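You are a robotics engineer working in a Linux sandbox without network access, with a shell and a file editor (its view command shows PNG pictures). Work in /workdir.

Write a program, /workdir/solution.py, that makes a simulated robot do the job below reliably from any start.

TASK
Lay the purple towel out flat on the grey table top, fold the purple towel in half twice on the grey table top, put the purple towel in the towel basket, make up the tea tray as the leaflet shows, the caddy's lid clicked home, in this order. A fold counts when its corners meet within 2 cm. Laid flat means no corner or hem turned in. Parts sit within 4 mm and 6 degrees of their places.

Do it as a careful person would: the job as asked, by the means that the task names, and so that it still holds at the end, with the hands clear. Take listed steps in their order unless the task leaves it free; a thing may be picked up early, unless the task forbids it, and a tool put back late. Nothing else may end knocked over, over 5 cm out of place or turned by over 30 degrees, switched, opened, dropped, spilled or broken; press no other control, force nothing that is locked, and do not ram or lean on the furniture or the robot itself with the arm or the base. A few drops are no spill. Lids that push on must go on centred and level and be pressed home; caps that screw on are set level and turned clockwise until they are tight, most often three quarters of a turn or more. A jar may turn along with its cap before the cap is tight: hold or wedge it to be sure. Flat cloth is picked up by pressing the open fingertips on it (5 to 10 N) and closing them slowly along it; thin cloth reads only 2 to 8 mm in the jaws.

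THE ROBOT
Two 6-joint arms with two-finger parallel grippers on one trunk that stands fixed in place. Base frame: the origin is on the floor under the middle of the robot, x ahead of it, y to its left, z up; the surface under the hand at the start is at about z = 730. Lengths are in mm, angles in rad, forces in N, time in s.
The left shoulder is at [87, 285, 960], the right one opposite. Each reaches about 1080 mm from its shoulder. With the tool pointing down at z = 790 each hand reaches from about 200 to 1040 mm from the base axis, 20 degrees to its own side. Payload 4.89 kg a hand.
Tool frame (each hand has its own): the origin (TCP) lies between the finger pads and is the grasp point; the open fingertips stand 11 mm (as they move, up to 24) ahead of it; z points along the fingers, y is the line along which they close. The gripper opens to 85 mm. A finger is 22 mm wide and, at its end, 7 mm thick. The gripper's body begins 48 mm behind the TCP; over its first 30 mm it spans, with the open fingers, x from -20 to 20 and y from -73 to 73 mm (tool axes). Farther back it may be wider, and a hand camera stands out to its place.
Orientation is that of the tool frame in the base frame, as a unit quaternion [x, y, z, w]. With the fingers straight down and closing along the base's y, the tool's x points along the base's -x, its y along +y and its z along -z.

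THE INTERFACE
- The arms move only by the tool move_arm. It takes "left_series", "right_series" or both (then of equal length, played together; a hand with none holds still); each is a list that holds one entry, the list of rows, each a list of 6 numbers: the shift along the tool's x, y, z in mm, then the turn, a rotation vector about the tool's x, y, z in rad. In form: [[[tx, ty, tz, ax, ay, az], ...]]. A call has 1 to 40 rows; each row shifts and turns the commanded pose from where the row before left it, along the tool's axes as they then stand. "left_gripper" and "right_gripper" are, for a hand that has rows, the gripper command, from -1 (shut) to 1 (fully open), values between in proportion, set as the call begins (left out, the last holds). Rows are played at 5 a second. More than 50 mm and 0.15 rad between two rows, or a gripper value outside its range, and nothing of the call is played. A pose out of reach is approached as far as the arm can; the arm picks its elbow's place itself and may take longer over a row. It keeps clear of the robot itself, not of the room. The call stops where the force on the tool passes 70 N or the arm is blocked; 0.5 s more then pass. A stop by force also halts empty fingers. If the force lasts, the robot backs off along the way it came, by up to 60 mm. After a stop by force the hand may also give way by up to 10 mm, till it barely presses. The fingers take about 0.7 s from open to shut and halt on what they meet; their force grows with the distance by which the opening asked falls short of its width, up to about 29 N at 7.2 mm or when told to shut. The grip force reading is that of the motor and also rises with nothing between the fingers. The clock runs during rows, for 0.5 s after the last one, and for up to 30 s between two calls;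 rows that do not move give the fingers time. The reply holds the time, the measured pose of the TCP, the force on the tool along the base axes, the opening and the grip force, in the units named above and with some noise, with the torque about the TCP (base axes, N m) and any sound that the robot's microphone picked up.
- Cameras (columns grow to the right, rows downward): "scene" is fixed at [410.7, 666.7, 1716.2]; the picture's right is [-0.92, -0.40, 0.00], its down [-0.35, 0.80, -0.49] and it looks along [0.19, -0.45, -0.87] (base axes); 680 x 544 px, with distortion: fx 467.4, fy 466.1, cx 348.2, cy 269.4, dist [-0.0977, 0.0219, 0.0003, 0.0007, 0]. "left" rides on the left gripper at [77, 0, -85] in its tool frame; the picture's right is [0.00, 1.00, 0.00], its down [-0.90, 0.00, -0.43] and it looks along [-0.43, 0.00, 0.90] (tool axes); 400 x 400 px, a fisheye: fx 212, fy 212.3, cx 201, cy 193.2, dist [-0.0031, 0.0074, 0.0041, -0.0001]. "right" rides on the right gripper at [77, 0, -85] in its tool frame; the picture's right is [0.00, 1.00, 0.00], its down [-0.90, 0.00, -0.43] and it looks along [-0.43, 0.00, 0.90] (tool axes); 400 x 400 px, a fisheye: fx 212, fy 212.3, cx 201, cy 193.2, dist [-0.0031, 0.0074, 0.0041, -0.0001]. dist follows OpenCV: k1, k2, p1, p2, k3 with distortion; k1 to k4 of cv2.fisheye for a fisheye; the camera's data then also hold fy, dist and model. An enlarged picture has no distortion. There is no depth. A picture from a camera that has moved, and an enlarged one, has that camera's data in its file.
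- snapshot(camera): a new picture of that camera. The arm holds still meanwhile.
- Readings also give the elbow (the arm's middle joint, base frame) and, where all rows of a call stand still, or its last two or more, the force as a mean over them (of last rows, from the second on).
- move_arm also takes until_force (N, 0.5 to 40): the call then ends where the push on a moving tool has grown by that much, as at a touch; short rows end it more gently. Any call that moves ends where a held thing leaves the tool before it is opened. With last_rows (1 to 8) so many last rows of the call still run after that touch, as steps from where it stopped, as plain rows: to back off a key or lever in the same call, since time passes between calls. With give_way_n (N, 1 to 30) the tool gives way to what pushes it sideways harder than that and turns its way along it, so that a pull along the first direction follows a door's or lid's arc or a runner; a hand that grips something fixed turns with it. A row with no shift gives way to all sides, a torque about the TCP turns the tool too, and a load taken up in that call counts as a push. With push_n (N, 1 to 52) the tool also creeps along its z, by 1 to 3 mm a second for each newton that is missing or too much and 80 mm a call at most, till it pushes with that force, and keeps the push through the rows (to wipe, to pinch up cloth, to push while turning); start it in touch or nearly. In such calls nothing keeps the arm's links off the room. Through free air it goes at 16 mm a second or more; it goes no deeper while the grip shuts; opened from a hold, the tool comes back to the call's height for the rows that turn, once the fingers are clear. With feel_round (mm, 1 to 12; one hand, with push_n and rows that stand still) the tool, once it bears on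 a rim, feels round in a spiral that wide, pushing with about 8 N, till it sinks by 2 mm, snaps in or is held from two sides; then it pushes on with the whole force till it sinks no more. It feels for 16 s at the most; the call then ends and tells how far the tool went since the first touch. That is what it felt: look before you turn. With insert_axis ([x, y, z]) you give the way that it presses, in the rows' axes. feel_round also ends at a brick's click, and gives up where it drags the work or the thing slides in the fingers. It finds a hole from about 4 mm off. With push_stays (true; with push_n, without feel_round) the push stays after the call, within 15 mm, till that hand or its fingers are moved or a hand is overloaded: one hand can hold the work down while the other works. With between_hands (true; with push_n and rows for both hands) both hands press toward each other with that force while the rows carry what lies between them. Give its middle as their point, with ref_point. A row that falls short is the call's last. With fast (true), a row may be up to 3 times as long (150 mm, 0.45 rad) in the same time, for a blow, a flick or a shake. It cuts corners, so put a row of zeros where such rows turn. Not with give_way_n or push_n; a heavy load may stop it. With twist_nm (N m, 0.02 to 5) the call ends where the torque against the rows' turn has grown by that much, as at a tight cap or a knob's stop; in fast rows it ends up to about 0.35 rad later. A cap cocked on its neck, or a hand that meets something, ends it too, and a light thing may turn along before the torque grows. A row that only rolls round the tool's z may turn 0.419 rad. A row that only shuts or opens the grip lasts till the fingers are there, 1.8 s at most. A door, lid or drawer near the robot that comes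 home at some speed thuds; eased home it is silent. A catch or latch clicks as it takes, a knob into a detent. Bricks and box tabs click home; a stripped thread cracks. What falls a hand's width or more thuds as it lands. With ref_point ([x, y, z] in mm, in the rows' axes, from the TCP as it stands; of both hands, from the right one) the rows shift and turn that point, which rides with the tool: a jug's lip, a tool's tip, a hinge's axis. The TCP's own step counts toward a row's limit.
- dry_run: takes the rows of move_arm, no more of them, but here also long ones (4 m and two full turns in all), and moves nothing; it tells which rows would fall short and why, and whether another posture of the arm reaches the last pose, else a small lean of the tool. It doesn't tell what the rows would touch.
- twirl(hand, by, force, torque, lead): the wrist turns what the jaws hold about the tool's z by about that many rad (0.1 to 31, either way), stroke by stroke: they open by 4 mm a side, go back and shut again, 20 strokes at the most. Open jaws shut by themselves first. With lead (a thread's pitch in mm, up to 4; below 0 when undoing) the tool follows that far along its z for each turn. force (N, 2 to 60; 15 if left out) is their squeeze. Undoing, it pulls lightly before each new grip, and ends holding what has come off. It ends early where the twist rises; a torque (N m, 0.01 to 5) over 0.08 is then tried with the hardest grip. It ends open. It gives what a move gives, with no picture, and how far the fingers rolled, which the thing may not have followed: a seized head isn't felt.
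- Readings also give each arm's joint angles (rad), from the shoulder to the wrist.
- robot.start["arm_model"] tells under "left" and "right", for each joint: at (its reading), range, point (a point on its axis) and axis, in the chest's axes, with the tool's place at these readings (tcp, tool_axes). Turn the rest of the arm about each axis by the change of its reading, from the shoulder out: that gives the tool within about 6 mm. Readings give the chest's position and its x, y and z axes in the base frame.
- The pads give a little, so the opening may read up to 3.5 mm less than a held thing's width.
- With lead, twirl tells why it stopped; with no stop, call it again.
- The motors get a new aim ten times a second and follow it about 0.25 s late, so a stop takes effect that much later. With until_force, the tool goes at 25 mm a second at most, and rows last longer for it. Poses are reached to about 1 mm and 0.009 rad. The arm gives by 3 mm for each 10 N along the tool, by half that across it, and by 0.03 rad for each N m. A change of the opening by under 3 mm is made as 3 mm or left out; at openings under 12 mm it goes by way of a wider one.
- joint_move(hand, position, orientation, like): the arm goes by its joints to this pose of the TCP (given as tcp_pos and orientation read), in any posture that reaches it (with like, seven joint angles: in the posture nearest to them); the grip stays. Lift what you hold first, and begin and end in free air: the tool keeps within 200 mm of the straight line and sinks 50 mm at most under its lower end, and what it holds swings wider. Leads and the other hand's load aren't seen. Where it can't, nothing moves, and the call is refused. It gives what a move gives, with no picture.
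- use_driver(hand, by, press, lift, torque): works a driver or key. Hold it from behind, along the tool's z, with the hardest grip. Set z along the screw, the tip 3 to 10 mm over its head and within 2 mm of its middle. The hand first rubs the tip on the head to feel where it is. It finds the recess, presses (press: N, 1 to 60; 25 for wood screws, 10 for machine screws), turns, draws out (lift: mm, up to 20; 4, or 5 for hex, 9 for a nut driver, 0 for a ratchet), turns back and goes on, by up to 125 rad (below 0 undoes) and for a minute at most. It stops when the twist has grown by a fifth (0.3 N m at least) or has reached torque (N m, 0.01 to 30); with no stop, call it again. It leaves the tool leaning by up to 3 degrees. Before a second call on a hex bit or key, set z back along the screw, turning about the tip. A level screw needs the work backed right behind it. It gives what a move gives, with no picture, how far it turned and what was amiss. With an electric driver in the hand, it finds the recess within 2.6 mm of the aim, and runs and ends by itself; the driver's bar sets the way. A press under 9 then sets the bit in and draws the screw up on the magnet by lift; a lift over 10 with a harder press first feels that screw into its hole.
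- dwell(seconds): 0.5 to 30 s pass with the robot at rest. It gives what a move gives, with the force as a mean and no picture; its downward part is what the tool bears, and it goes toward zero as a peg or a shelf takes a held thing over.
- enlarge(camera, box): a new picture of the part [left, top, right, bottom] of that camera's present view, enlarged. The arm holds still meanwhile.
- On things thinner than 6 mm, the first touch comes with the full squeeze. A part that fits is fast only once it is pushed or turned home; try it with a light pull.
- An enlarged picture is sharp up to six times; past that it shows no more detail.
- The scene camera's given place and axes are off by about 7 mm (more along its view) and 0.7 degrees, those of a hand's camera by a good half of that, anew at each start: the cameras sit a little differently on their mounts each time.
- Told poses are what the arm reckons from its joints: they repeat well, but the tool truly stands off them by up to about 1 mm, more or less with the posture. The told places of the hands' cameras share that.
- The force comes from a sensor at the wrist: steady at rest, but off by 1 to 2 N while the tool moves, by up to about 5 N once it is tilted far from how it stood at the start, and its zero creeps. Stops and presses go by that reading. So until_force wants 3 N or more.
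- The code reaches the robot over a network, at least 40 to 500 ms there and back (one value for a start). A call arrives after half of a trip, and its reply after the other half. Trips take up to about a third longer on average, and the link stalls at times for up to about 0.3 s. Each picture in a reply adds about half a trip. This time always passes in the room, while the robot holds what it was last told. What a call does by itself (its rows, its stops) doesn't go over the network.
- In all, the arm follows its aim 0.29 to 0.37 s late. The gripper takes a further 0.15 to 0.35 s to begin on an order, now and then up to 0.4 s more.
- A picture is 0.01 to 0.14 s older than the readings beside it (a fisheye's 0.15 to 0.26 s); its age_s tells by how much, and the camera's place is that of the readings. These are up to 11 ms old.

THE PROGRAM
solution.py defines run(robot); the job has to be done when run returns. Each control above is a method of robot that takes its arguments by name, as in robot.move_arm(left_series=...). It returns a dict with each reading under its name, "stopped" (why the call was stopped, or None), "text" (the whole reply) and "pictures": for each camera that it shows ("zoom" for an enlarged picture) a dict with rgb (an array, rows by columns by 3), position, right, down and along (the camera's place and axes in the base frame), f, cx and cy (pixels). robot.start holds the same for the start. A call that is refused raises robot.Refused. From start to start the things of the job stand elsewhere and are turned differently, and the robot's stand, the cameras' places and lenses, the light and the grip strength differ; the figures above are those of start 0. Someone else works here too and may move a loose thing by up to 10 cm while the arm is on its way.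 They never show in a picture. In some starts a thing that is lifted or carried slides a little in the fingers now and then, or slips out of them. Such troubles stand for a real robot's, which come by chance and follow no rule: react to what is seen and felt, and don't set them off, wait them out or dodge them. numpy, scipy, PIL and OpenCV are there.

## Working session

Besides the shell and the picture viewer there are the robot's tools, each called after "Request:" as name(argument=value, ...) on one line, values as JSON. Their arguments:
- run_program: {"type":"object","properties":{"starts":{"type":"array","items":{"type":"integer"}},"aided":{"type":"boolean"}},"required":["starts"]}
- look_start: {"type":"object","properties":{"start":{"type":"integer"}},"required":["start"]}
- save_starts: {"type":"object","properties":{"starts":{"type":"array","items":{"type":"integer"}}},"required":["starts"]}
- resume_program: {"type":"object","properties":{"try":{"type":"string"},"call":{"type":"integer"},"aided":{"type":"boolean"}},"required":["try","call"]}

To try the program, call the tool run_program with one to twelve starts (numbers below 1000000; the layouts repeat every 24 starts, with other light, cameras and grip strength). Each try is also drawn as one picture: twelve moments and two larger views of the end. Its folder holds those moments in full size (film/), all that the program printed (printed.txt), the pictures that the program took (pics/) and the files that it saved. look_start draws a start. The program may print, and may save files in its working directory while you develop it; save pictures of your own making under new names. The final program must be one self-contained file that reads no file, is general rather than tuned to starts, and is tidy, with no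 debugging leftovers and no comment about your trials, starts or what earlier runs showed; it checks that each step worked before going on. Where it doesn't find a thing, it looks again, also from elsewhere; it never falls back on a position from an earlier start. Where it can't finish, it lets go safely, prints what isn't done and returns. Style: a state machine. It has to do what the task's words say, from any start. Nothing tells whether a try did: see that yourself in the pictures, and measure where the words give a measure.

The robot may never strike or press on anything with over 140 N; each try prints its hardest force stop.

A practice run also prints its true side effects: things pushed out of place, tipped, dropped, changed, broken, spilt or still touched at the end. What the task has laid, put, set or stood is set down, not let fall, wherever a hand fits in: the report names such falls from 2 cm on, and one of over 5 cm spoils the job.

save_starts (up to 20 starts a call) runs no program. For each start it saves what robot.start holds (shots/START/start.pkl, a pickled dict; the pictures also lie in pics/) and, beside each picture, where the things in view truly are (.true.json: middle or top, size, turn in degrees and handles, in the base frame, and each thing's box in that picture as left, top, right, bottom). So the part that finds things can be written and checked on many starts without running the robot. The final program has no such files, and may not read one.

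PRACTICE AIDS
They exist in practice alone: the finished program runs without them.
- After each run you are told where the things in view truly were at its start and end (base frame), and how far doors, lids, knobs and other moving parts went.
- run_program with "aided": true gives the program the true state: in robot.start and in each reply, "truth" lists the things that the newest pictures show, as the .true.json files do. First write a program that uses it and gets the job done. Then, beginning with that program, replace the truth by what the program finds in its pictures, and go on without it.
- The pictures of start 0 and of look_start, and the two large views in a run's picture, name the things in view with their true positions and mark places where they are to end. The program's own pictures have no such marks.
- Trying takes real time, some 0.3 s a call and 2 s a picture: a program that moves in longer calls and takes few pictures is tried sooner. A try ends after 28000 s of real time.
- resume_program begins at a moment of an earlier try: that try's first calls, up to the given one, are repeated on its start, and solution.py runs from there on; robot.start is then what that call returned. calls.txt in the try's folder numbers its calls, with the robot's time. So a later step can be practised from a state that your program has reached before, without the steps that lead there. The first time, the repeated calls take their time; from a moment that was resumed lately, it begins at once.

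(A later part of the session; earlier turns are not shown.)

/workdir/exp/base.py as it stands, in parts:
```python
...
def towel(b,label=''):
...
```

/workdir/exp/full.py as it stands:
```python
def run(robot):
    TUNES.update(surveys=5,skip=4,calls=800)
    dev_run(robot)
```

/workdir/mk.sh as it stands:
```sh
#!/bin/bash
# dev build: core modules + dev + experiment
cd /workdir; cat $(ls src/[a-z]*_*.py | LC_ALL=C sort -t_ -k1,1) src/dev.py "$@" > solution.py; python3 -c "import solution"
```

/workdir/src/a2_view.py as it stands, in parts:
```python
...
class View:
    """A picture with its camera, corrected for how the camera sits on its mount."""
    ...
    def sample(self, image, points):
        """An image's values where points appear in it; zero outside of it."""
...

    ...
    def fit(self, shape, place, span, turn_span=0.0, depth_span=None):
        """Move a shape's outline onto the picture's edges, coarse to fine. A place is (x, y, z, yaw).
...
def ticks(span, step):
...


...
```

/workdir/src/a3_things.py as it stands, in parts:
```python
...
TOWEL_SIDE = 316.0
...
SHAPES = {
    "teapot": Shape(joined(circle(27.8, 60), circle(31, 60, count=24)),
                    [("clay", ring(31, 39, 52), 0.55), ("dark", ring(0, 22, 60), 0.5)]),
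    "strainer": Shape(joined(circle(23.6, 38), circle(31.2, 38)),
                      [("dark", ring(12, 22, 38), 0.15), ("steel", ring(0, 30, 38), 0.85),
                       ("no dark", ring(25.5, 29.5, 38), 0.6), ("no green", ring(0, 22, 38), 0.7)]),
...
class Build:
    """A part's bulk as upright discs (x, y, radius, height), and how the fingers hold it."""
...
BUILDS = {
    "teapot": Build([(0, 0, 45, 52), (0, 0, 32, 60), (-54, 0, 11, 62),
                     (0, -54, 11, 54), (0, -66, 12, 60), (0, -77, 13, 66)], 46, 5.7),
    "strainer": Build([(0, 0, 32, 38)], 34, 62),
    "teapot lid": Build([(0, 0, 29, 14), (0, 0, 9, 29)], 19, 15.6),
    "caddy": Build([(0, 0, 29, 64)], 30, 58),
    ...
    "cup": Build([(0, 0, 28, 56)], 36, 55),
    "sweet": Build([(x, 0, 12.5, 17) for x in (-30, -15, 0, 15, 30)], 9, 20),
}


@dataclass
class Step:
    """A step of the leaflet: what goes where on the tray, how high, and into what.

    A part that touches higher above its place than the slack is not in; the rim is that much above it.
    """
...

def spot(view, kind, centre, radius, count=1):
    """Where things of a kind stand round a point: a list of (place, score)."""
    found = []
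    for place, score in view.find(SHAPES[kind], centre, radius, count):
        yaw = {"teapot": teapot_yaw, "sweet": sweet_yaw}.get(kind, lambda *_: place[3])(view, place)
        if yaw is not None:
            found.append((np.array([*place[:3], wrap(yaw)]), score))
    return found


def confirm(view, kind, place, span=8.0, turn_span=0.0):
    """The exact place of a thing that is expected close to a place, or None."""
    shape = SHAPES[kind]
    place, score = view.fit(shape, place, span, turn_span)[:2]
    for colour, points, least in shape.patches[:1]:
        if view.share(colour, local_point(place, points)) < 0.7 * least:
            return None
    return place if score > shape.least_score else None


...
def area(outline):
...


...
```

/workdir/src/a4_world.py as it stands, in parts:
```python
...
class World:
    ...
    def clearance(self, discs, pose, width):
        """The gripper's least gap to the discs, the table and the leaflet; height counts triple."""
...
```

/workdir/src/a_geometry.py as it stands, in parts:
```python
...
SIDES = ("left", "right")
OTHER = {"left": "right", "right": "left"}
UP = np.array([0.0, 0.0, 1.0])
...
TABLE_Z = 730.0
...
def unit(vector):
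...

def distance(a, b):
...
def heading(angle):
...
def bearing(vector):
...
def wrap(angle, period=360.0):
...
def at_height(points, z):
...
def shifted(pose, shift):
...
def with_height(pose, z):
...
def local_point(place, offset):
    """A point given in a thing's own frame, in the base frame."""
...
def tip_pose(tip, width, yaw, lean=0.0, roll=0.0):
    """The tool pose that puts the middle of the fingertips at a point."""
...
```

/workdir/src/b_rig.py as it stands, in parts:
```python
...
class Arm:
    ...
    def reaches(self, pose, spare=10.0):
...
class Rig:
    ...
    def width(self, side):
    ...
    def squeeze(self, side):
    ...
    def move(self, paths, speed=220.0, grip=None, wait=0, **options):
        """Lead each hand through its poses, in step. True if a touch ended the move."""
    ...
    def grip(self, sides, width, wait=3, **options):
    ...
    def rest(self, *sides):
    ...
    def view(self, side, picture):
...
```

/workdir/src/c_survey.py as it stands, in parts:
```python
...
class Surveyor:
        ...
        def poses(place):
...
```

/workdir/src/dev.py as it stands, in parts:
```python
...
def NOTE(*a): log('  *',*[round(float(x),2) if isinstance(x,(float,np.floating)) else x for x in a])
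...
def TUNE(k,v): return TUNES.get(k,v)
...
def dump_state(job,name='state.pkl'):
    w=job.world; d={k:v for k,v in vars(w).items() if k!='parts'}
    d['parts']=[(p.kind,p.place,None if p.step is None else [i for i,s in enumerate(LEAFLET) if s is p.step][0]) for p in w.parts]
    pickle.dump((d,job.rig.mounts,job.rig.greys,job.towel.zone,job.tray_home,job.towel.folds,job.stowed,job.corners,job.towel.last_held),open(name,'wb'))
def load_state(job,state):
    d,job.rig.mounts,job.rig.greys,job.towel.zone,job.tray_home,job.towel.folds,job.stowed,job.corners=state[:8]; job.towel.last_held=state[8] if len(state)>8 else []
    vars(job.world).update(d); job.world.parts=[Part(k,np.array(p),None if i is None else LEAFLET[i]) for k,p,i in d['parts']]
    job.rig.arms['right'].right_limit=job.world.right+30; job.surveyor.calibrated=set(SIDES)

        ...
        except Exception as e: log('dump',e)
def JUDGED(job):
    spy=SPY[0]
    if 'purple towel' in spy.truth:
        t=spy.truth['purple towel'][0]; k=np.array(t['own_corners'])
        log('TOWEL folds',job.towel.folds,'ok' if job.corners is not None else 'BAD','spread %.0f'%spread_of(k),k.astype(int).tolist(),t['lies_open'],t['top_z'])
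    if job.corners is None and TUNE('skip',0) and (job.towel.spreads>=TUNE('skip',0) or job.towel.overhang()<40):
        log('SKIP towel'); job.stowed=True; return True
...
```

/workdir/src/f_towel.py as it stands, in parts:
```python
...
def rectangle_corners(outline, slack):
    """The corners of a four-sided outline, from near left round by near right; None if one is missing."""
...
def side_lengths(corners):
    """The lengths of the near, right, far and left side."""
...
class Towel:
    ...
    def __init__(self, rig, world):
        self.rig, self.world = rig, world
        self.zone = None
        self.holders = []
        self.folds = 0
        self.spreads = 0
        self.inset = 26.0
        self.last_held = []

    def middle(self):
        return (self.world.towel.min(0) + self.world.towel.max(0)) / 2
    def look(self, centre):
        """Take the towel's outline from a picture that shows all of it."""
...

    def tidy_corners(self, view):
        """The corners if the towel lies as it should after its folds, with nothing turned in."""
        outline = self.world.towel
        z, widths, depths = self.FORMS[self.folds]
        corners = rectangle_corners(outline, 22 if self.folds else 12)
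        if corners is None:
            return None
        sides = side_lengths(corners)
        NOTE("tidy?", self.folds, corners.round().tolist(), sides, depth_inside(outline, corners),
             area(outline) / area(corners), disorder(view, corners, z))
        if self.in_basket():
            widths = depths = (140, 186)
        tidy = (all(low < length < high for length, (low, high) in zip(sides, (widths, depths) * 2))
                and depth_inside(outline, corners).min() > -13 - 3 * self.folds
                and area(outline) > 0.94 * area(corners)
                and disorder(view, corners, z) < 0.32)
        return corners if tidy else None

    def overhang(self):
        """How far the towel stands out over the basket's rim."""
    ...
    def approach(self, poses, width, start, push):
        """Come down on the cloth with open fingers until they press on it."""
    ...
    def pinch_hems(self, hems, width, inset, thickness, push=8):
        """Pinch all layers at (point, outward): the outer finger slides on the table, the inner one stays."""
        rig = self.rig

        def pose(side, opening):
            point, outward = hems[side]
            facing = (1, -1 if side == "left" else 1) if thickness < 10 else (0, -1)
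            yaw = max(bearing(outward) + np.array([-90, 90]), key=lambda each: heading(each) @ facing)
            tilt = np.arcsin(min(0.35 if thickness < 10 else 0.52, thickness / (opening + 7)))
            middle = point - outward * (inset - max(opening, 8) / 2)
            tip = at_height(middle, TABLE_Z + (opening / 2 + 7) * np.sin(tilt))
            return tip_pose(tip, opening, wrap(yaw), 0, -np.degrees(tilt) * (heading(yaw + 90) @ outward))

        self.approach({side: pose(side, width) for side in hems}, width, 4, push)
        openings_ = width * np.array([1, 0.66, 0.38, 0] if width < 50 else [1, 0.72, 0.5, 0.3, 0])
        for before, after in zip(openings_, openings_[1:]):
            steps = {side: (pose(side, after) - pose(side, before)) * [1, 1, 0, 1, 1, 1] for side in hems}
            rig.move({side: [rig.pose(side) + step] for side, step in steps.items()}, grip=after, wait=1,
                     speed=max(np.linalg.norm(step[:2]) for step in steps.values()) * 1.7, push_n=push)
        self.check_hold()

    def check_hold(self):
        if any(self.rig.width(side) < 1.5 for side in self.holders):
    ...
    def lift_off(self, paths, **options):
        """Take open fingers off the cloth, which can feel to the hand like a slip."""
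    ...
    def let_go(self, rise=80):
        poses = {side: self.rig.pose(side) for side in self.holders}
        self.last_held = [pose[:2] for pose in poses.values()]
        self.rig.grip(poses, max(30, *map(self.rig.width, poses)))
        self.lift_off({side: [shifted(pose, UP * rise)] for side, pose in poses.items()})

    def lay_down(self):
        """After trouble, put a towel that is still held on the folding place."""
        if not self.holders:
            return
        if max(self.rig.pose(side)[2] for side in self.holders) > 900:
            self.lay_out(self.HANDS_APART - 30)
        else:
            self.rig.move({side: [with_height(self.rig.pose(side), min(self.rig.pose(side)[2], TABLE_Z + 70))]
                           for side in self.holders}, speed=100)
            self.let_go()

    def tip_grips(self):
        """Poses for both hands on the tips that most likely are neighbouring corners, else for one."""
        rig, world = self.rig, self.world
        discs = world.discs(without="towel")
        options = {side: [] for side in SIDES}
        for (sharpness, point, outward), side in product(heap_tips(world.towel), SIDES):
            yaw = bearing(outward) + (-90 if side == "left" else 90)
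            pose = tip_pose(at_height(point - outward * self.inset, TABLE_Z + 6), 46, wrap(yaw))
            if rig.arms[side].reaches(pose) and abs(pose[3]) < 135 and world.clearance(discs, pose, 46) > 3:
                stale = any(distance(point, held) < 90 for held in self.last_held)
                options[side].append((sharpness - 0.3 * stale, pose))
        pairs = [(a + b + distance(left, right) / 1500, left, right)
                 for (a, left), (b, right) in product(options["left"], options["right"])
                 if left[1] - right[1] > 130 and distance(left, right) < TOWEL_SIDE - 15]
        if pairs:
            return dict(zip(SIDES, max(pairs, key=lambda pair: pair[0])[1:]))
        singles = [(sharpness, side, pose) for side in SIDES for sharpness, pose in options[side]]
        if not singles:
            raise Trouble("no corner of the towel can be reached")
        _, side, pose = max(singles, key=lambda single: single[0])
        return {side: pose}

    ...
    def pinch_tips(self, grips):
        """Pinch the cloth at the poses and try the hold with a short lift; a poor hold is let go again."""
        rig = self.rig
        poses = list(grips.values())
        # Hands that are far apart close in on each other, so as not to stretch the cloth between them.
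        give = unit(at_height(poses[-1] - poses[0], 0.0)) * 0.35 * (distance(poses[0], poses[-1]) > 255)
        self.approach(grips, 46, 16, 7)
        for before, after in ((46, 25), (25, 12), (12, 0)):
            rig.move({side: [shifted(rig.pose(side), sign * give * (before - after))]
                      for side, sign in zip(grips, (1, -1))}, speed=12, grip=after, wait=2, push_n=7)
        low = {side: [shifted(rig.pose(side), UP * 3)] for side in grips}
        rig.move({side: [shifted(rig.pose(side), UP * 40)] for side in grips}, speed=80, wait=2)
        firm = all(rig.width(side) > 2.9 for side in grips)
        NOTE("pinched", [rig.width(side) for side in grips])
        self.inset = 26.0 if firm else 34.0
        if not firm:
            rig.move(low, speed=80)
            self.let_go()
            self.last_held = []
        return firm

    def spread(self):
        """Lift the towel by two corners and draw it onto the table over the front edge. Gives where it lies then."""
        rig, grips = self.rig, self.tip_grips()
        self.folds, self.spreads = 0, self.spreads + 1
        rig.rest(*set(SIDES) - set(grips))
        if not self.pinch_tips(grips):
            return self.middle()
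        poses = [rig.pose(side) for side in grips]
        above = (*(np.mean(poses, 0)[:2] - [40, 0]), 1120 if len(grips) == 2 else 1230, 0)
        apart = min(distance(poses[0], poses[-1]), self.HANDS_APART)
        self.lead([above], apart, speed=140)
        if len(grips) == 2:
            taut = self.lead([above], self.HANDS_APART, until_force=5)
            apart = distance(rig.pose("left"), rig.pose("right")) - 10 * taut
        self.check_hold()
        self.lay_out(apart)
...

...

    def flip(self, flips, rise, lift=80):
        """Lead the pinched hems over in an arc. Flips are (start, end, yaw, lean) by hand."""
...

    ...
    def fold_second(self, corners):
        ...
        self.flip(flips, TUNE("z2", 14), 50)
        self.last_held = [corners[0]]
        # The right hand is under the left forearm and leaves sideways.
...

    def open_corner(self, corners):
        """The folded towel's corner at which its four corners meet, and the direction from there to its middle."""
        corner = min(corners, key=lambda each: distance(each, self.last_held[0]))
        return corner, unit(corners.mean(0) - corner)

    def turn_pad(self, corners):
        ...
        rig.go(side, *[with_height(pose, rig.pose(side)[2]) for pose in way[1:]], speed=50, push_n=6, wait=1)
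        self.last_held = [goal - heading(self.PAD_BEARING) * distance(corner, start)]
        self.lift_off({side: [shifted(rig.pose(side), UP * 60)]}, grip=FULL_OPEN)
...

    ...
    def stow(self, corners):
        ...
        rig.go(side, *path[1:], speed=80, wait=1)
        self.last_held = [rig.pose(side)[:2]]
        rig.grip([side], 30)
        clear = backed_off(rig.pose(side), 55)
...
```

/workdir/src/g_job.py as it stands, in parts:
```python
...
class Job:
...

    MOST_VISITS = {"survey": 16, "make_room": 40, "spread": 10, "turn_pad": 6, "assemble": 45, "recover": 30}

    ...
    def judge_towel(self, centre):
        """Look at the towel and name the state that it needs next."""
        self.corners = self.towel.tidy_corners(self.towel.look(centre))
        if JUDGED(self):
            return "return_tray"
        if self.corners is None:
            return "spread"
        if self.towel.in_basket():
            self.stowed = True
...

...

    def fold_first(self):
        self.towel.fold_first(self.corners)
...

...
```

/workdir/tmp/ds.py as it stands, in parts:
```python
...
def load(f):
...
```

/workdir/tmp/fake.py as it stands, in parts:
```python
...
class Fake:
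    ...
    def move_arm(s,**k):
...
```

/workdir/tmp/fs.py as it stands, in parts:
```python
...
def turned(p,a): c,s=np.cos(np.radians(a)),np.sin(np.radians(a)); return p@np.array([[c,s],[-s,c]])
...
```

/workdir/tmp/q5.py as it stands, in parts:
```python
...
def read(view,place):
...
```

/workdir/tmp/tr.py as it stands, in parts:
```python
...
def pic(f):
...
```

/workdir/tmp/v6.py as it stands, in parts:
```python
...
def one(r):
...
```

Request:
resume_program(try="060_start127", call=165, aided=true)

```text
start 127: the program ran to its end; ended at 410 s after 10 calls; force stops 0; side effects: chaki cloth is still touched; picture: runs/061_start127/film.png
truly, at the start (base frame, mm): purple towel middle [725.0, -16.0, 751.0], its own corners [[630.0, 29.0, 735.0], [676.0, -78.0, 733.0], [692.0, -132.0, 733.0], [847.0, 85.0, 738.0]], 35% lying open; grey table top top [908.0, -80.0, 730.0], turned -90.0 degrees; chaki basket top [898.0, -437.0, 734.0], turned -94.0 degrees; lacquer tea tray middle [657.0, 296.0, 740.0], turned -93.0 degrees; clay teapot middle [991.0, 361.0, 762.0], turned -144.0 degrees; tea strainer middle [844.0, 234.0, 749.0], turned -160.0 degrees; clay teapot lid middle [922.0, -6.0, 744.0], turned 21.0 degrees; copper caddy middle [690.0, -417.0, 762.0], turned -128.0 degrees; inner caddy lid middle [719.0, -273.0, 739.0], turned 11.0 degrees; celadon cup middle [960.0, -103.0, 758.0], turned 55.0 degrees; celadon cup middle [804.0, 102.0, 758.0], turned 168.0 degrees; wrapped sweet middle [846.0, -214.0, 738.0], turned 0.0 degrees; outer caddy lid middle [683.0, -626.0, 745.0], turned -118.0 degrees; towel basket middle [898.0, -437.0, 744.0], turned -94.0 degrees
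truly, at the end (base frame, mm): purple towel middle [724.0, -19.0, 748.0], its own corners [[630.0, 29.0, 735.0], [675.0, -78.0, 733.0], [711.0, -116.0, 732.0], [837.0, 75.0, 732.0]], 35% lying open; chaki basket top [898.0, -437.0, 734.0], turned -94.0 degrees; lacquer tea tray middle [657.0, 296.0, 740.0], turned -93.0 degrees; clay teapot middle [991.0, 361.0, 762.0], turned -144.0 degrees; tea strainer middle [844.0, 234.0, 749.0], turned -160.0 degrees; clay teapot lid middle [836.0, 476.0, 745.0], turned 47.0 degrees; copper caddy middle [690.0, -417.0, 762.0], turned -128.0 degrees; inner caddy lid middle [719.0, -273.0, 739.0], turned 11.0 degrees; celadon cup middle [1033.0, 91.0, 755.0], turned -92.0 degrees; celadon cup middle [832.0, 355.0, 758.0], turned -111.0 degrees; wrapped sweet middle [716.0, 515.0, 738.0], turned 0.0 degrees; outer caddy lid middle [683.0, -626.0, 745.0], turned -118.0 degrees; leaflet middle [1152.0, -108.0, 863.0], turned -95.0 degrees; towel basket middle [898.0, -437.0, 744.0], turned -94.0 degrees
hold 4.1 4.4
again 4.1 4.5
again 4.1 4.2
one row 4.1 4.3 395.3
-.99 4.1 4.7
shut 4.1 4.9
-.92 4.1 1.7
shut 2.4 22.4
-.75 10.5 0.0
shut 3.1 5.8
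```

```bash
cd /workdir && cat > exp/g1.py <<'E'
def run(robot):
    def g(label,n=4,rows=None,side='left',**k):
        r=robot.move_arm(**{side+'_series':[rows or [[0.]*6]*n]},**{side+'_'+a if a=='gripper' else a:b for a,b in k.items()}); print(label,r['clock'],r[side+'_grip_width'],r[side+'_grip_force'],r[side+'_contact_force'][2],r['stopped'] or '')
    for i in range(2):
        g('-.92',2,gripper=-0.92); g('shut',2,gripper=-1); g('hold',2)
        g('-.75',gripper=-0.75); g('shut',gripper=-1)
    g('-.95',2,gripper=-0.95); g('shut',2,gripper=-1)
    g('-.75',gripper=-0.75); g('shut',gripper=-1)
    g('up3',rows=[[0,0,-4,0,0,0],[0]*6]); g('-.92',2,gripper=-0.92); g('shut',2,gripper=-1)
    g('up40',rows=[[0,0,-13,0,0,0]]*3+[[0]*6]); g('-.92',2,gripper=-0.92); g('shut',2,gripper=-1)
    g('up100',rows=[[0,0,-30,0,0,0]]*4+[[0]*6]); g('-.92',2,gripper=-0.92); g('shut',2,gripper=-1)
E
./mk.sh exp/g1.py
```

```text
(no output)
```

Request:
resume_program(try="060_start127", call=165, aided=true)

```text
start 127: the program ran to its end; ended at 451 s after 23 calls; force stops 0; side effects: chaki cloth is still touched; picture: runs/062_start127/film.png
truly, at the start (base frame, mm): purple towel middle [725.0, -16.0, 751.0], its own corners [[630.0, 29.0, 735.0], [676.0, -78.0, 733.0], [692.0, -132.0, 733.0], [847.0, 85.0, 738.0]], 35% lying open; grey table top top [908.0, -80.0, 730.0], turned -90.0 degrees; chaki basket top [898.0, -437.0, 734.0], turned -94.0 degrees; lacquer tea tray middle [657.0, 296.0, 740.0], turned -93.0 degrees; clay teapot middle [991.0, 361.0, 762.0], turned -144.0 degrees; tea strainer middle [844.0, 234.0, 749.0], turned -160.0 degrees; clay teapot lid middle [922.0, -6.0, 744.0], turned 21.0 degrees; copper caddy middle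 [690.0, -417.0, 762.0], turned -128.0 degrees; inner caddy lid middle [719.0, -273.0, 739.0], turned 11.0 degrees; celadon cup middle [960.0, -103.0, 758.0], turned 55.0 degrees; celadon cup middle [804.0, 102.0, 758.0], turned 168.0 degrees; wrapped sweet middle [846.0, -214.0, 738.0], turned 0.0 degrees; outer caddy lid middle [683.0, -626.0, 745.0], turned -118.0 degrees; towel basket middle [898.0, -437.0, 744.0], turned -94.0 degrees
truly, at the end (base frame, mm): purple towel middle [734.0, -7.0, 745.0], its own corners [[630.0, 20.0, 744.0], [674.0, -78.0, 733.0], [710.0, -116.0, 732.0], [898.0, 61.0, 733.0]], 44% lying open; chaki basket top [898.0, -437.0, 734.0], turned -94.0 degrees; lacquer tea tray middle [657.0, 296.0, 740.0], turned -93.0 degrees; clay teapot middle [991.0, 361.0, 762.0], turned -144.0 degrees; tea strainer middle [844.0, 234.0, 749.0], turned -160.0 degrees; clay teapot lid middle [836.0, 476.0, 745.0], turned 47.0 degrees; copper caddy middle [690.0, -417.0, 762.0], turned -128.0 degrees; inner caddy lid middle [719.0, -273.0, 739.0], turned 11.0 degrees; celadon cup middle [1033.0, 91.0, 755.0], turned -92.0 degrees; celadon cup middle [832.0, 355.0, 758.0], turned -111.0 degrees; wrapped sweet middle [716.0, 515.0, 738.0], turned 0.0 degrees; outer caddy lid middle [683.0, -626.0, 745.0], turned -118.0 degrees; leaflet middle [1152.0, -108.0, 863.0], turned -95.0 degrees; towel basket middle [898.0, -437.0, 744.0], turned -94.0 degrees
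-.92 391.3 4.1 1.7 3.1 
shut 392.9 2.4 23.0 3.0 
hold 394.0 2.4 22.5 3.0 
-.75 395.9 10.5 0.1 3.1 
shut 402.2 3.1 6.4 3.2 
-.92 403.3 4.1 2.2 3.5 
shut 409.2 4.1 2.6 3.7 
hold 410.4 4.1 2.0 3.7 
-.75 412.3 10.9 0.0 3.3 
shut 418.6 3.7 4.6 3.5 
-.95 419.7 3.7 4.3 3.6 
shut 425.6 3.7 4.9 3.6 
-.75 427.5 10.5 0.0 3.9 
shut 433.9 3.1 6.4 3.6 
up3 435.0 3.1 6.4 1.8 
-.92 436.1 3.7 2.7 2.5 
shut 442.0 3.7 2.9 2.7 
up40 443.5 3.7 2.3 0.2 
-.92 444.6 3.7 2.8 0.2 
shut 445.9 2.4 22.7 0.3 
up100 447.7 2.0 23.0 0.1 
-.92 449.4 4.1 0.1 0.5 
shut 450.7 0.0 18.8 0.4
```

```bash
cd /workdir && cat > exp/g1.py <<'E'
def run(robot):
    def g(w,n=2,rows=None,**k):
        r=robot.move_arm(left_series=[rows or [[0.]*6]*n],right_series=[rows or [[0.]*6]*n],left_gripper=w/42.5-1,right_gripper=w/42.5-1,**k); return '%s/%.0f|%s/%.0f'%(r['left_grip_width'],r['left_grip_force'],r['right_grip_width'],r['right_grip_force'])
    for rep in range(2):
      for w,n in ((1.5,2),(3.4,1),(3.4,5),(5,1),(5,5),(6.5,1),(6.5,5),(8,5)):
        a=g(12,4),g(0)
        print(w,n,*a,'->',g(w,n),g(0),'->',g(w,n),g(0))
E
./mk.sh exp/g1.py
```

```text
(no output)
```

Request:
resume_program(try="060_start127", call=165, aided=true)

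```text
start 127: the program ran to its end; ended at 715 s after 96 calls; force stops 0; side effects: chaki cloth is still touched; picture: runs/063_start127/film.png
truly, at the start (base frame, mm): purple towel middle [725.0, -16.0, 751.0], its own corners [[630.0, 29.0, 735.0], [676.0, -78.0, 733.0], [692.0, -132.0, 733.0], [847.0, 85.0, 738.0]], 35% lying open; grey table top top [908.0, -80.0, 730.0], turned -90.0 degrees; chaki basket top [898.0, -437.0, 734.0], turned -94.0 degrees; lacquer tea tray middle [657.0, 296.0, 740.0], turned -93.0 degrees; clay teapot middle [991.0, 361.0, 762.0], turned -144.0 degrees; tea strainer middle [844.0, 234.0, 749.0], turned -160.0 degrees; clay teapot lid middle [922.0, -6.0, 744.0], turned 21.0 degrees; copper caddy middle [690.0, -417.0, 762.0], turned -128.0 degrees; inner caddy lid middle [719.0, -273.0, 739.0], turned 11.0 degrees; celadon cup middle [960.0, -103.0, 758.0], turned 55.0 degrees; celadon cup middle [804.0, 102.0, 758.0], turned 168.0 degrees; wrapped sweet middle [846.0, -214.0, 738.0], turned 0.0 degrees; outer caddy lid middle [683.0, -626.0, 745.0], turned -118.0 degrees; towel basket middle [898.0, -437.0, 744.0], turned -94.0 degrees
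truly, at the end (base frame, mm): purple towel middle [724.0, -20.0, 748.0], its own corners [[630.0, 29.0, 735.0], [675.0, -78.0, 733.0], [706.0, -114.0, 732.0], [837.0, 79.0, 733.0]], 35% lying open; chaki basket top [898.0, -437.0, 734.0], turned -94.0 degrees; lacquer tea tray middle [657.0, 296.0, 740.0], turned -93.0 degrees; clay teapot middle [991.0, 361.0, 762.0], turned -144.0 degrees; tea strainer middle [844.0, 234.0, 749.0], turned -160.0 degrees; clay teapot lid middle [836.0, 476.0, 745.0], turned 47.0 degrees; copper caddy middle [690.0, -417.0, 762.0], turned -128.0 degrees; inner caddy lid middle [719.0, -273.0, 739.0], turned 11.0 degrees; celadon cup middle [1033.0, 91.0, 755.0], turned -92.0 degrees; celadon cup middle [832.0, 355.0, 758.0], turned -111.0 degrees; wrapped sweet middle [716.0, 515.0, 738.0], turned 0.0 degrees; outer caddy lid middle [683.0, -626.0, 745.0], turned -118.0 degrees; leaflet middle [1152.0, -108.0, 863.0], turned -95.0 degrees; towel basket middle [898.0, -437.0, 744.0], turned -94.0 degrees
1.5 2 11.6/0|11.6/0 3.1/5|5.1/14 -> 3.1/5|5.1/14 3.1/4|5.1/13 -> 3.1/4|5.1/14 3.1/4|5.1/14
3.4 1 11.9/0|11.9/0 3.7/2|4.4/23 -> 3.7/3|6.1/6 3.7/3|4.4/23 -> 3.7/2|6.1/5 3.7/3|4.4/23
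3.4 5 11.2/0|11.6/0 2.7/5|4.4/23 -> 4.4/1|6.1/5 2.4/23|4.4/22 -> 3.1/2|6.1/5 2.4/22|4.4/23
5 1 11.9/0|11.6/0 1.7/23|4.4/22 -> 5.1/0|6.5/3 1.4/22|6.5/3 -> 4.8/0|6.5/3 0.0/19|6.5/3
5 5 11.6/0|11.6/0 0.3/0|4.4/23 -> 4.8/0|6.5/4 0.0/19|6.5/4 -> 5.4/0|6.5/4 0.0/16|6.5/4
6.5 1 11.6/0|12.2/0 1.4/0|4.4/22 -> 6.5/0|7.1/0 0.0/17|6.8/2 -> 6.1/0|6.8/3 0.0/13|6.8/3
6.5 5 11.6/0|11.6/0 0.0/1|4.4/23 -> 5.4/0|7.5/2 0.0/15|4.4/21 -> 6.1/0|6.5/3 0.0/14|6.5/3
8 5 11.6/0|12.2/0 1.7/1|4.4/23 -> 8.8/0|5.1/7 0.0/2|4.4/22 -> 7.5/0|8.5/0 0.0/6|4.4/17
1.5 2 11.6/0|11.6/0 0.0/19|4.4/23 -> 0.0/19|4.4/23 0.0/19|4.4/22 -> 0.0/18|4.4/24 0.0/19|4.4/23
3.4 1 11.6/0|11.9/1 1.4/0|4.4/23 -> 2.4/0|5.4/5 0.0/18|4.4/23 -> 3.7/0|5.4/5 0.0/19|4.4/22
3.4 5 11.6/0|11.9/0 0.0/18|4.4/22 -> 3.7/0|5.4/5 0.0/19|4.4/23 -> 3.1/0|5.4/5 0.0/18|4.4/23
5 1 11.6/0|11.9/0 1.7/0|4.4/23 -> 5.1/0|6.1/3 0.0/18|6.1/4 -> 0.0/6|6.1/4 0.0/19|6.1/4
5 5 11.6/0|11.9/0 1.7/0|4.8/14 -> 4.8/0|6.8/2 0.0/18|6.8/3 -> 5.1/0|6.5/3 0.0/18|6.5/3
6.5 1 11.6/0|11.6/0 1.7/0|4.4/23 -> 7.1/0|7.1/2 0.0/9|4.4/22 -> 5.4/0|7.1/2 0.0/15|4.4/22
6.5 5 11.6/0|9.5/2 1.7/0|4.4/23 -> 6.8/0|7.1/2 0.0/9|4.4/22 -> 5.4/0|7.1/2 0.0/15|4.4/22
8 5 11.6/0|11.9/1 1.7/0|4.4/24 -> 6.8/0|8.2/1 0.0/10|4.4/19 -> 7.5/0|8.8/0 0.0/6|4.4/16
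```

```bash
cd /workdir && for s in 124 141 142; do echo "== $s"; grep -v "^   #" runs/060_start$s/log.txt | grep -B4 -A9 -m1 "pecked" | cut -c1-140; done; grep -h "socket .*ring\|socket brack" runs/060*/log.txt | sed 's/  \* socket //' | tr '\n' ' '; echo; grep -h "seated" runs/060*/log.txt | awk '$NF>2' | tr '\n' ' '
```

```text
== 124
  * seat teapot lid [813. 229. 730.   0.] left [813.  229.  772.6   0.    0.    0. ] [695.5 406.1 793.   10. ]
  * way [20, 20, 39, 61, 71, 71, 75, 85, 98, 108]
  * socket strainer [1.7 2.6]
  * seated teapot lid 3.9
  * pecked [0.6 0.4 3.8] [-1.2  0.   5.4]
  * pecked [-1.4  0.1  3.5] [-1.7 -0.3  5. ]
  * pecked [-1.7 -1.9  3.6] [-1.9  0.4  5.4]
  * pecked [-0.5  1.5  3.6] [-1.5 -1.1  5.3]
  * pecked [1.8 0.5 3.6] [-2.6 -0.   5.2]
  * pecked [ 0.8 -1.8  3.4] [-1.7 -0.1  5.3]
  * pecked [1.2 1.7 3.5] [-1.3 -2.   5.2]
  * set down teapot lid 3.9
=== assemble call 291 real 833
  * seat teapot lid [812.4 230.4 730.    0. ] left [812.4 230.4 772.6   0.    0.    0. ] [695.5 406.1 793.   10. ]
== 141
  * seat caddy [ 551. -292.  730.  330.] left [ 551.  -292.   778.4  675.     0.     0. ] [647.8 454.2 738.   30. ]
  * way [20, 20, 20, 32, 32, 32, 32, 32, 32, 32, 21, 20, 20, 20, 20, 20, 20, 20, 20, 20, 20, 20, 20, 20, 20, 20, 20, 20, 20, 20, 20, 20, 20,
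  * socket large ring [-0.1  0.2]
  * seated caddy 4.3
  * pecked [-0.4 -0.1  3.9] [1.7 1.5 4. ]
  * pecked [1.1 0.6 1. ] [-0.4  0.   0. ]
PART caddy true off [ 0.1 -0.4] z 738.0 yaw 36.0 tilt 0.0 tray err [0.6 1.5]
  * check caddy [ 1.  -0.6] 0.0
=== assemble call 323 real 918
  * seat inner lid [ 575.5 -185.7  730.     0. ] left [ 575.5 -185.7  762.7  315.     0.     0. ] [647.9 454.1 796.   60. ]
  * way [20, 20, 20, 32, 32, 20, 20, 20, 20, 20, 20, 20, 20, 20, 20, 20, 20, 20, 20, 20, 20, 20, 20, 20, 20, 20, 20, 20, 20, 20, 20, 29, 52,
  * socket caddy [ 0.7 -0.1]
  * seated inner lid 0.3
PART inner lid true off [ 1.1 -0.4] z 796.0 yaw -84.0 tilt 0.0 tray err [0.4 1.8]
== 142
  * way [20, 35, 59, 71, 71, 71, 59, 44, 44, 48, 60]
  * socket large ring [-0.1  0.5]
  * tipped 5.81 [-0.4 -0.5  1.6]
  * seated teapot 6.58
  * pecked [-0.9 -0.4  6.4] [ 0.3 -1.8  4.8]
  * pecked [ 1.  -1.3  7.1] [-2.1 -0.1  4.6]
  * pecked [ 2.1 -0.6  6.8] [-1.5  0.4  4.9]
  * pecked [-1.7 -0.3  6.6] [ 0.3 -1.4  4.3]
  * pecked [-0.6  2.9  6.8] [-0.3 -1.   3.9]
  * pecked [1.8 1.8 6.8] [-0.8  0.2  4.7]
  * pecked [-2.5  2.3  5.7] [-3.3 -1.   5. ]
  * set down teapot 1.48
=== assemble call 263 real 920
  * seat teapot [913.2 500.6 730.  110.5] left [913.  523.4 797.1   0.5   0.   28. ] [635.7 426.1 738.  103.8]
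large ring [-0.3 -0.2] large ring [ 2.  -0.1] small ring [0.2 0.2] small ring [0.5 0.4] brackets [-0.1  3. ] large ring [-0.2  1. ] large ring [-0.2  0.4] small ring [0.4 0.2] small ring [0.5 0.2] brackets [-0.   0.5] large ring [0.2 0.2] large ring [0.8 0.9] large ring [ 0.3 -0.2] large ring [-0.2 -1.4] large ring [0.6 0.7] large ring [0.2 0. ] large ring [-0.2 -0.5] small ring [0.1 1.2] small ring [-0.5 -0.7] brackets [0.  3.3] large ring [ 0.7 -0.7] large ring [1.1 0.1] large ring [-0.7  0.3] large ring [-0.1 -0.5] large ring [0.3 0.7] large ring [-0.1  0.2] small ring [0.3 0.2] small ring [0.3 0. ] brackets [0.6 0.8] large ring [-0.1  0.5] large ring [-0.2  0.7] large ring [-0.5  0.4] small ring [0.2 0.6] small ring [-0.2  0.1] brackets [-0.4  1. ] brackets [-0.3  1.2] 
  * seated caddy 4.6   * seated caddy 4.1   * seated inner lid 2.3   * seated outer lid 2.2   * seated strainer 3.4   * seated caddy 3.8   * seated teapot lid 3.9   * seated teapot lid 7.0   * seated teapot lid 6.6   * seated teapot 5.94   * seated strainer 4.1   * seated outer lid 12.8   * seated sweet 7.0   * seated strainer 4.0   * seated strainer 3.2   * seated caddy 4.2   * seated caddy 4.3   * seated outer lid 16.0   * seated sweet 7.3   * seated teapot 6.58   * seated strainer 3.5   * seated caddy 3.6   * seated sweet 11.9 
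```

```bash
cd /workdir && python3 - <<'E'
p='src/f_towel.py'; s=open(p).read()
def rep(a,b):
    global s
    assert s.count(a)==1,(s.count(a),a); s=s.replace(a,b)
rep('''        self.spreads = 0
        self.inset''','''        self.spreads = 0
        self.strokes = 0
        self.inset''')
rep('''    def tidy_corners(self, view):
        """The corners if the towel lies as it should after its folds, with nothing turned in."""
        outline = self.world.towel
        z, widths, depths = self.FORMS[self.folds]
        corners = rectangle_corners(outline, 22 if self.folds else 12)
        if corners is None:
            return None
        sides''','''    def corners(self):
        return rectangle_corners(self.world.towel, 22 if self.folds else 12)

    def pleated(self, corners):
        """Whether the open towel is drawn in at a corner in a way that stroking may cure."""
        return not self.folds and self.strokes < 3 and 255 < side_lengths(corners).min() < 307

    def tidy(self, view, corners):
        """Whether the towel lies as it should after its folds, with nothing turned in."""
        outline = self.world.towel
        z, widths, depths = self.FORMS[self.folds]
        sides''')
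rep('''        tidy = (all(low''','''        return (all(low''')
rep('''< 0.32)
        return corners if tidy else None
''','''< 0.32)
''')
rep('''        self.check_hold()

    def check_hold(self):''','''        self.tighten(hems, push)
        self.check_hold()

    def tighten(self, sides, push):
        """Soft cloth can halt the fingers before they squeeze; easing them and shutting again cures that."""
        for _ in range(2):
            weak = [side for side in sides if self.rig.squeeze(side) < 8]
            if weak:
                before = [(self.rig.width(side), self.rig.squeeze(side)) for side in weak]
                self.rig.grip(weak, 3.4, wait=5, push_n=push)
                self.rig.grip(weak, 0, wait=2, push_n=push)
                NOTE("tightened", before, [(self.rig.width(side), self.rig.squeeze(side)) for side in weak])

    def check_hold(self):''')
rep('''        """Poses for both hands on the tips that most likely are neighbouring corners, else for one."""
        rig, world = self.rig, self.world
''','''        """Poses for both hands on the tips that most likely are neighbouring corners, else for one.

        The bulk has to lie on the robot's side of the pair, or laying it out would turn the held hem in.
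        """
        rig, world = self.rig, self.world
        bulk = world.towel.mean(0)
''')
rep('''            if rig.arms[side].reaches(pose) and abs(pose[3]) < 135 and world.clearance(discs, pose, 46) > 3:
                stale = any(distance(point, held) < 90 for held in self.last_held)
                options[side].append((sharpness - 0.3 * stale, pose))
''','''            if (rig.arms[side].reaches(pose) and abs(pose[3]) < 135 and point[0] > world.front + 5
                    and world.clearance(discs, pose, 46) > 3):
                options[side].append((sharpness, pose))
''')
rep('''                 if left[1] - right[1] > 130 and distance(left, right) < TOWEL_SIDE - 15]
        if pairs:''','''                 if left[1] - right[1] > 130 and distance(left, right) < TOWEL_SIDE - 15
                 and (bulk - right[:2]) @ turned(unit(left[:2] - right[:2]), 90) > -25]
        if pairs and self.spreads % 4 != 3:''')
rep('''speed=12, grip=after, wait=2, push_n=7)
''','''speed=12, grip=after, wait=2, push_n=7)
        self.tighten(grips, 7)
''')
rep('''        firm = all(rig.width(side) > 2.9 for side in grips)
        NOTE("pinched", [rig.width(side) for side in grips])''','''        firm = all(rig.width(side) > 2.9 and rig.squeeze(side) > 5 for side in grips)
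        NOTE("pinched", [(rig.width(side), rig.squeeze(side)) for side in grips])''')
rep('''            self.let_go()
            self.last_held = []
        return firm''','''            self.let_go()
        return firm''')
rep('''        self.folds, self.spreads = 0, self.spreads + 1
        rig.rest(*set(SIDES) - set(grips))
        if not self.pinch_tips(grips):
            return self.middle()
''','''        self.folds = 0
        rig.rest(*set(SIDES) - set(grips))
        if not self.pinch_tips(grips):
            return self.middle()
        self.spreads, self.strokes = self.spreads + 1, 0
''')
rep('''    def flip(self, flips''','''    def stroke(self, corners):
        """One hand holds the towel down while the other strokes its most drawn-in corner outward."""
        rig, sides = self.rig, side_lengths(corners)
        index = int(np.argmin(sides + np.roll(sides, 1)))
        side = "left" if index in (0, 3) else "right"
        corner, outward = corners[index], unit(corners[index] - corners.mean(0))
        yaw = wrap(bearing(outward) - 90, 180)
        start, end, hold = (tip_pose(at_height(corner + outward * along, TABLE_Z + 6), 0, yaw)
                            for along in (-TUNE("from", 70), 30, -280))
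        hold[3] = 0
        self.strokes += 1
        self.approach({side: start, OTHER[side]: hold}, 0, 22, 4)
        rig.move({side: [with_height(end, rig.pose(side)[2])], OTHER[side]: [rig.pose(OTHER[side])]},
                 speed=35, push_n=TUNE("iron", 4))
        self.lift_off({each: [shifted(rig.pose(each), UP * 70)] for each in SIDES})

    def flip(self, flips''')
rep('''        self.last_held = [pose[:2] for pose in poses.values()]
''','')
s=s.replace("self.last_held = [corners[0]]","self.loose_corner = corners[0]").replace("self.last_held = []","self.loose_corner = None").replace("self.last_held[0]","self.loose_corner")
rep("self.last_held = [goal - heading(self.PAD_BEARING) * distance(corner, start)]","self.loose_corner = goal - heading(self.PAD_BEARING) * distance(corner, start)")
rep("        self.last_held = [rig.pose(side)[:2]]\n","        self.loose_corner = rig.pose(side)[:2]\n")
open(p,'w').write(s)
p='src/g_job.py'; s=open(p).read()
rep('''        self.corners = self.towel.tidy_corners(self.towel.look(centre))
        if JUDGED(self):
            return "return_tray"
        if self.corners is None:
            return "spread"
''','''        view = self.towel.look(centre)
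        self.corners = self.towel.corners()
        tidy = self.corners is not None and self.towel.tidy(view, self.corners)
        if JUDGED(self, tidy):
            return "return_tray"
        if self.corners is not None and self.towel.pleated(self.corners):
            return "stroke"
        if not tidy:
            return "spread"
''')
rep('''    def fold_first(self):''','''    def stroke(self):
        self.towel.stroke(self.corners)
        return self.judge_towel(self.corners.mean(0))

    def fold_first(self):''')
rep('"spread": 10,','"spread": 14,')
open(p,'w').write(s)
p='src/dev.py'; s=open(p).read()
rep("def JUDGED(job):","def JUDGED(job,tidy):")
rep("'ok' if job.corners is not None else 'BAD'","'ok' if tidy else 'BAD'")
rep("    if job.corners is None and TUNE('skip',0)","    if tidy and not job.towel.folds and not job.towel.pleated(job.corners) and job.towel.spreads<TUNE('respread',0): job.towel.spread(); return JUDGE_AGAIN(job)\n    if not tidy and TUNE('skip',0)")
rep("job.corners,job.towel.last_held)","job.corners,[job.towel.loose_corner])")
rep("job.towel.last_held=state[8] if len(state)>8 else []","job.towel.loose_corner=(state[8] or [None])[0] if len(state)>8 else None")
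s+='''
def JUDGE_AGAIN(job):
    t=job.towel; view=t.look(t.zone); job.corners=t.corners(); tidy=job.corners is not None and t.tidy(view,job.corners); return JUDGED(job,tidy)
'''
open(p,'w').write(s)
E
grep -n "last_held" src/*.py
```

```text
(no output)
```

```bash
cd /workdir && python3 - <<'E'
def rep(a,b):
    global s
    assert s.count(a)==1,(s.count(a),a); s=s.replace(a,b)
p='src/f_towel.py'; s=open(p).read()
rep('''        The bulk has to lie on the robot's side of the pair, or laying it out would turn the held hem in.
''','''        The bulk should lie on the robot's side of the pair, or laying it out turns the held hem over.
''')
rep('''        pairs = [(a + b + distance(left, right) / 1500, left, right)
''','''
        def overturns(left, right):
            return (bulk - right[:2]) @ turned(unit(left[:2] - right[:2]), 90) < -25

        pairs = [(a + b + distance(left, right) / 1500 - TUNE("flip", 0.4) * overturns(left, right), left, right)
''')
rep('''TOWEL_SIDE - 15
                 and (bulk - right[:2]) @ turned(unit(left[:2] - right[:2]), 90) > -25]''','TOWEL_SIDE - 15]')
rep("self.strokes < 3 and 255 <","self.strokes < 4 and 230 <")
open(p,'w').write(s)

p='src/a3_things.py'; s=open(p).read()
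rep('''    "sweet": Build([(x, 0, 12.5, 17) for x in (-30, -15, 0, 15, 30)], 9, 20),
}
''','''    "sweet": Build([(x, 0, 12.5, 17) for x in (-30, -15, 0, 15, 30)], 9, 20),
    "lying cup": Build([(0, 0, 36, 54)], 26, 54),
    "lying caddy": Build([(0, 0, 42, 58)], 29, 58),
}
# Parts that can fall over, as their colour and rings (x, radius) along the level axis from foot to mouth.
# Their builds give the height of that axis.
LYING = {"lying cup": ("green", ((-28, 18), (-12, 24.5), (28, 27.5))),
         "lying caddy": ("warm", ((-32, 29), (10, 29), (32, 24.8)))}
''')
rep('''def spot(view, kind, centre, radius, count=1):
    """Where things of a kind stand round a point: a list of (place, score)."""
    found = []
''','''def colour_patches(view, colour, centre, radius, z):
    """The outlines, drawn at a height, of the patches of a colour round a point."""
    axis = ticks(radius, 1.0)
    points = at_height(np.stack(np.meshgrid(axis, axis), -1) + centre[:2], z)
    mask = (view.sample(view.mask(colour), points) > 0.5).astype(np.uint8)
    mask = cv2.morphologyEx(mask, cv2.MORPH_CLOSE, np.ones((7, 7), np.uint8))
    contours, _ = cv2.findContours(mask, cv2.RETR_EXTERNAL, cv2.CHAIN_APPROX_NONE)
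    return [points[contour[:, 0, 1], contour[:, 0, 0], :2] for contour in contours]


def lying_places(view, kind, centre, radius):
    """Where patches of colour have the silhouette of a part on its side: a list of (place, score)."""
    (colour, rings), z = LYING[kind], BUILDS[kind].tip_z
    surface = np.array([(x, r * cos, z + r * sin) for x, r in rings for cos, sin in heading(np.arange(0, 360, 15))])
    directions = heading(np.arange(0, 360, 10)).T

    def misfit(unknowns, extent):
        rays = local_point(np.insert(unknowns, 2, centre[2]), surface) - view.position
        drawn = view.position + rays * (centre[2] + z - view.position[2]) / rays[:, 2:]
        excess = (drawn[:, :2] @ directions).max(0) - extent
        return excess - np.clip(excess.mean(), -1.5, 1.5)

    found = []
    for patch in colour_patches(view, colour, centre, radius + 50, centre[2] + z):
        if 1500 < area(patch) < 6000 and distance(patch.mean(0), centre) < radius:
            fits = [least_squares(misfit, [*patch.mean(0), yaw], args=[(patch @ directions).max(0)])
                    for yaw in range(0, 360, 45)]
            best = min(fits, key=lambda fit: fit.cost)
            found.append((np.insert(best.x, 2, centre[2]), 1 - best.fun.std() / 2.5))
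    return sorted((each for each in found if each[1] > 0.25), key=lambda each: -each[1])


def spot(view, kind, centre, radius, count=1):
    """Where things of a kind are round a point: a list of (place, score)."""
    if kind in LYING:
        return lying_places(view, kind, centre, radius)[:count]
    found = []
''')
rep('''    shape = SHAPES[kind]
    place, score = view.fit''','''    if kind in LYING:
        return next((found for found, _ in lying_places(view, kind, place, span + 10)), None)
    shape = SHAPES[kind]
    place, score = view.fit''')
open(p,'w').write(s)
E
./mk.sh exp/full.py; cd tmp; cat > ly2.py <<'E'
from tr import *
import time
for run,lo,c in (('060_start127',40,(1033,91,730)),('060_start143',34,None)):
    sts=sorted(glob.glob(f'/workdir/runs/{run}/state*.pkl'),key=lambda f:int(f.split('state')[-1][:-4])); st=pickle.load(open(sts[-1],'rb'))
    print(run,[(k,p[:2].round()) for k,p,i in st[0]['parts'] if k in('cup','caddy')])
    for f in sorted(glob.glob(f'/workdir/runs/{run}/pics/*_zoom.json'))[lo:lo+30]:
        d=pic(f); side='left' if d['position'][1]>-50 else 'right'; v=View(d,st[1][side],st[2][side])
        if v.focal[0]>300: continue
        t=v.position+v.axes[:,2]*(730-v.position[2])/v.axes[2,2]; t=at_height(v.position+unit(v.axes@np.array([*((200-v.middle)/v.focal),1]))*(730-v.position[2])/unit(v.axes@np.array([*((200-v.middle)/v.focal),1]))[2],730.)
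        t0=time.time(); r=[(k[6:],p[[0,1,3]].round().tolist(),round(float(s),2)) for k in LYING for p,s in spot(v,k,t,250,2)]
        if r: print('  ',f[-13:-10],v.position.round(),r,round(time.time()-t0,1))
E
python3 ly2.py
```

```text
060_start127 [('caddy', array([ 691., -419.])), ('cup', array([832., 355.]))]
   148 [ 847.  546. 1057.] [('cup', [833.0, 351.0, 261.0], 0.29)] 0.1
   150 [ 848.  281. 1056.] [('cup', [993.0, 38.0, 51.0], 0.42)] 0.1
   156 [ 665.   15. 1053.] [('caddy', [685.0, -419.0, 92.0], 0.33)] 0.1
   158 [ 822.  -62. 1058.] [('cup', [994.0, 35.0, 53.0], 0.77)] 0.1
   217 [ 817.  192. 1146.] [('cup', [1032.0, 92.0, 367.0], 0.75)] 0.1
   225 [ 823. -152. 1148.] [('cup', [1033.0, 91.0, 9.0], 0.7)] 0.1
   238 [ 847.  546. 1056.] [('cup', [833.0, 351.0, 261.0], 0.28)] 0.1
   240 [ 848.  281. 1056.] [('cup', [1032.0, 93.0, 9.0], 0.52)] 0.1
060_start143 [('caddy', array([ 600., -280.])), ('cup', array([978., 120.]))]
   110 [ 818.  159. 1152.] [('cup', [889.0, 13.0, 267.0], 0.74)] 0.1
   114 [ 815. -189. 1150.] [('cup', [888.0, 13.0, 266.0], 0.74)] 0.1
   127 [ 848.  473. 1061.] [('cup', [888.0, 17.0, 265.0], 0.64)] 0.2
   134 [ 847.  208. 1062.] [('cup', [889.0, 14.0, 268.0], 0.7)] 0.1
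   137 [ 816.  -98. 1061.] [('cup', [888.0, 13.0, 267.0], 0.68)] 0.1
   140 [ 666.  -58. 1059.] [('caddy', [599.0, -276.0, 74.0], 0.29)] 0.1
   147 [ 723.  114. 1161.] [('cup', [888.0, 13.0, 270.0], 0.72)] 0.1
   179 [ 819.  158. 1151.] [('cup', [888.0, 13.0, 268.0], 0.74)] 0.1
   182 [ 814. -187. 1151.] [('cup', [888.0, 13.0, 267.0], 0.77)] 0.1
```

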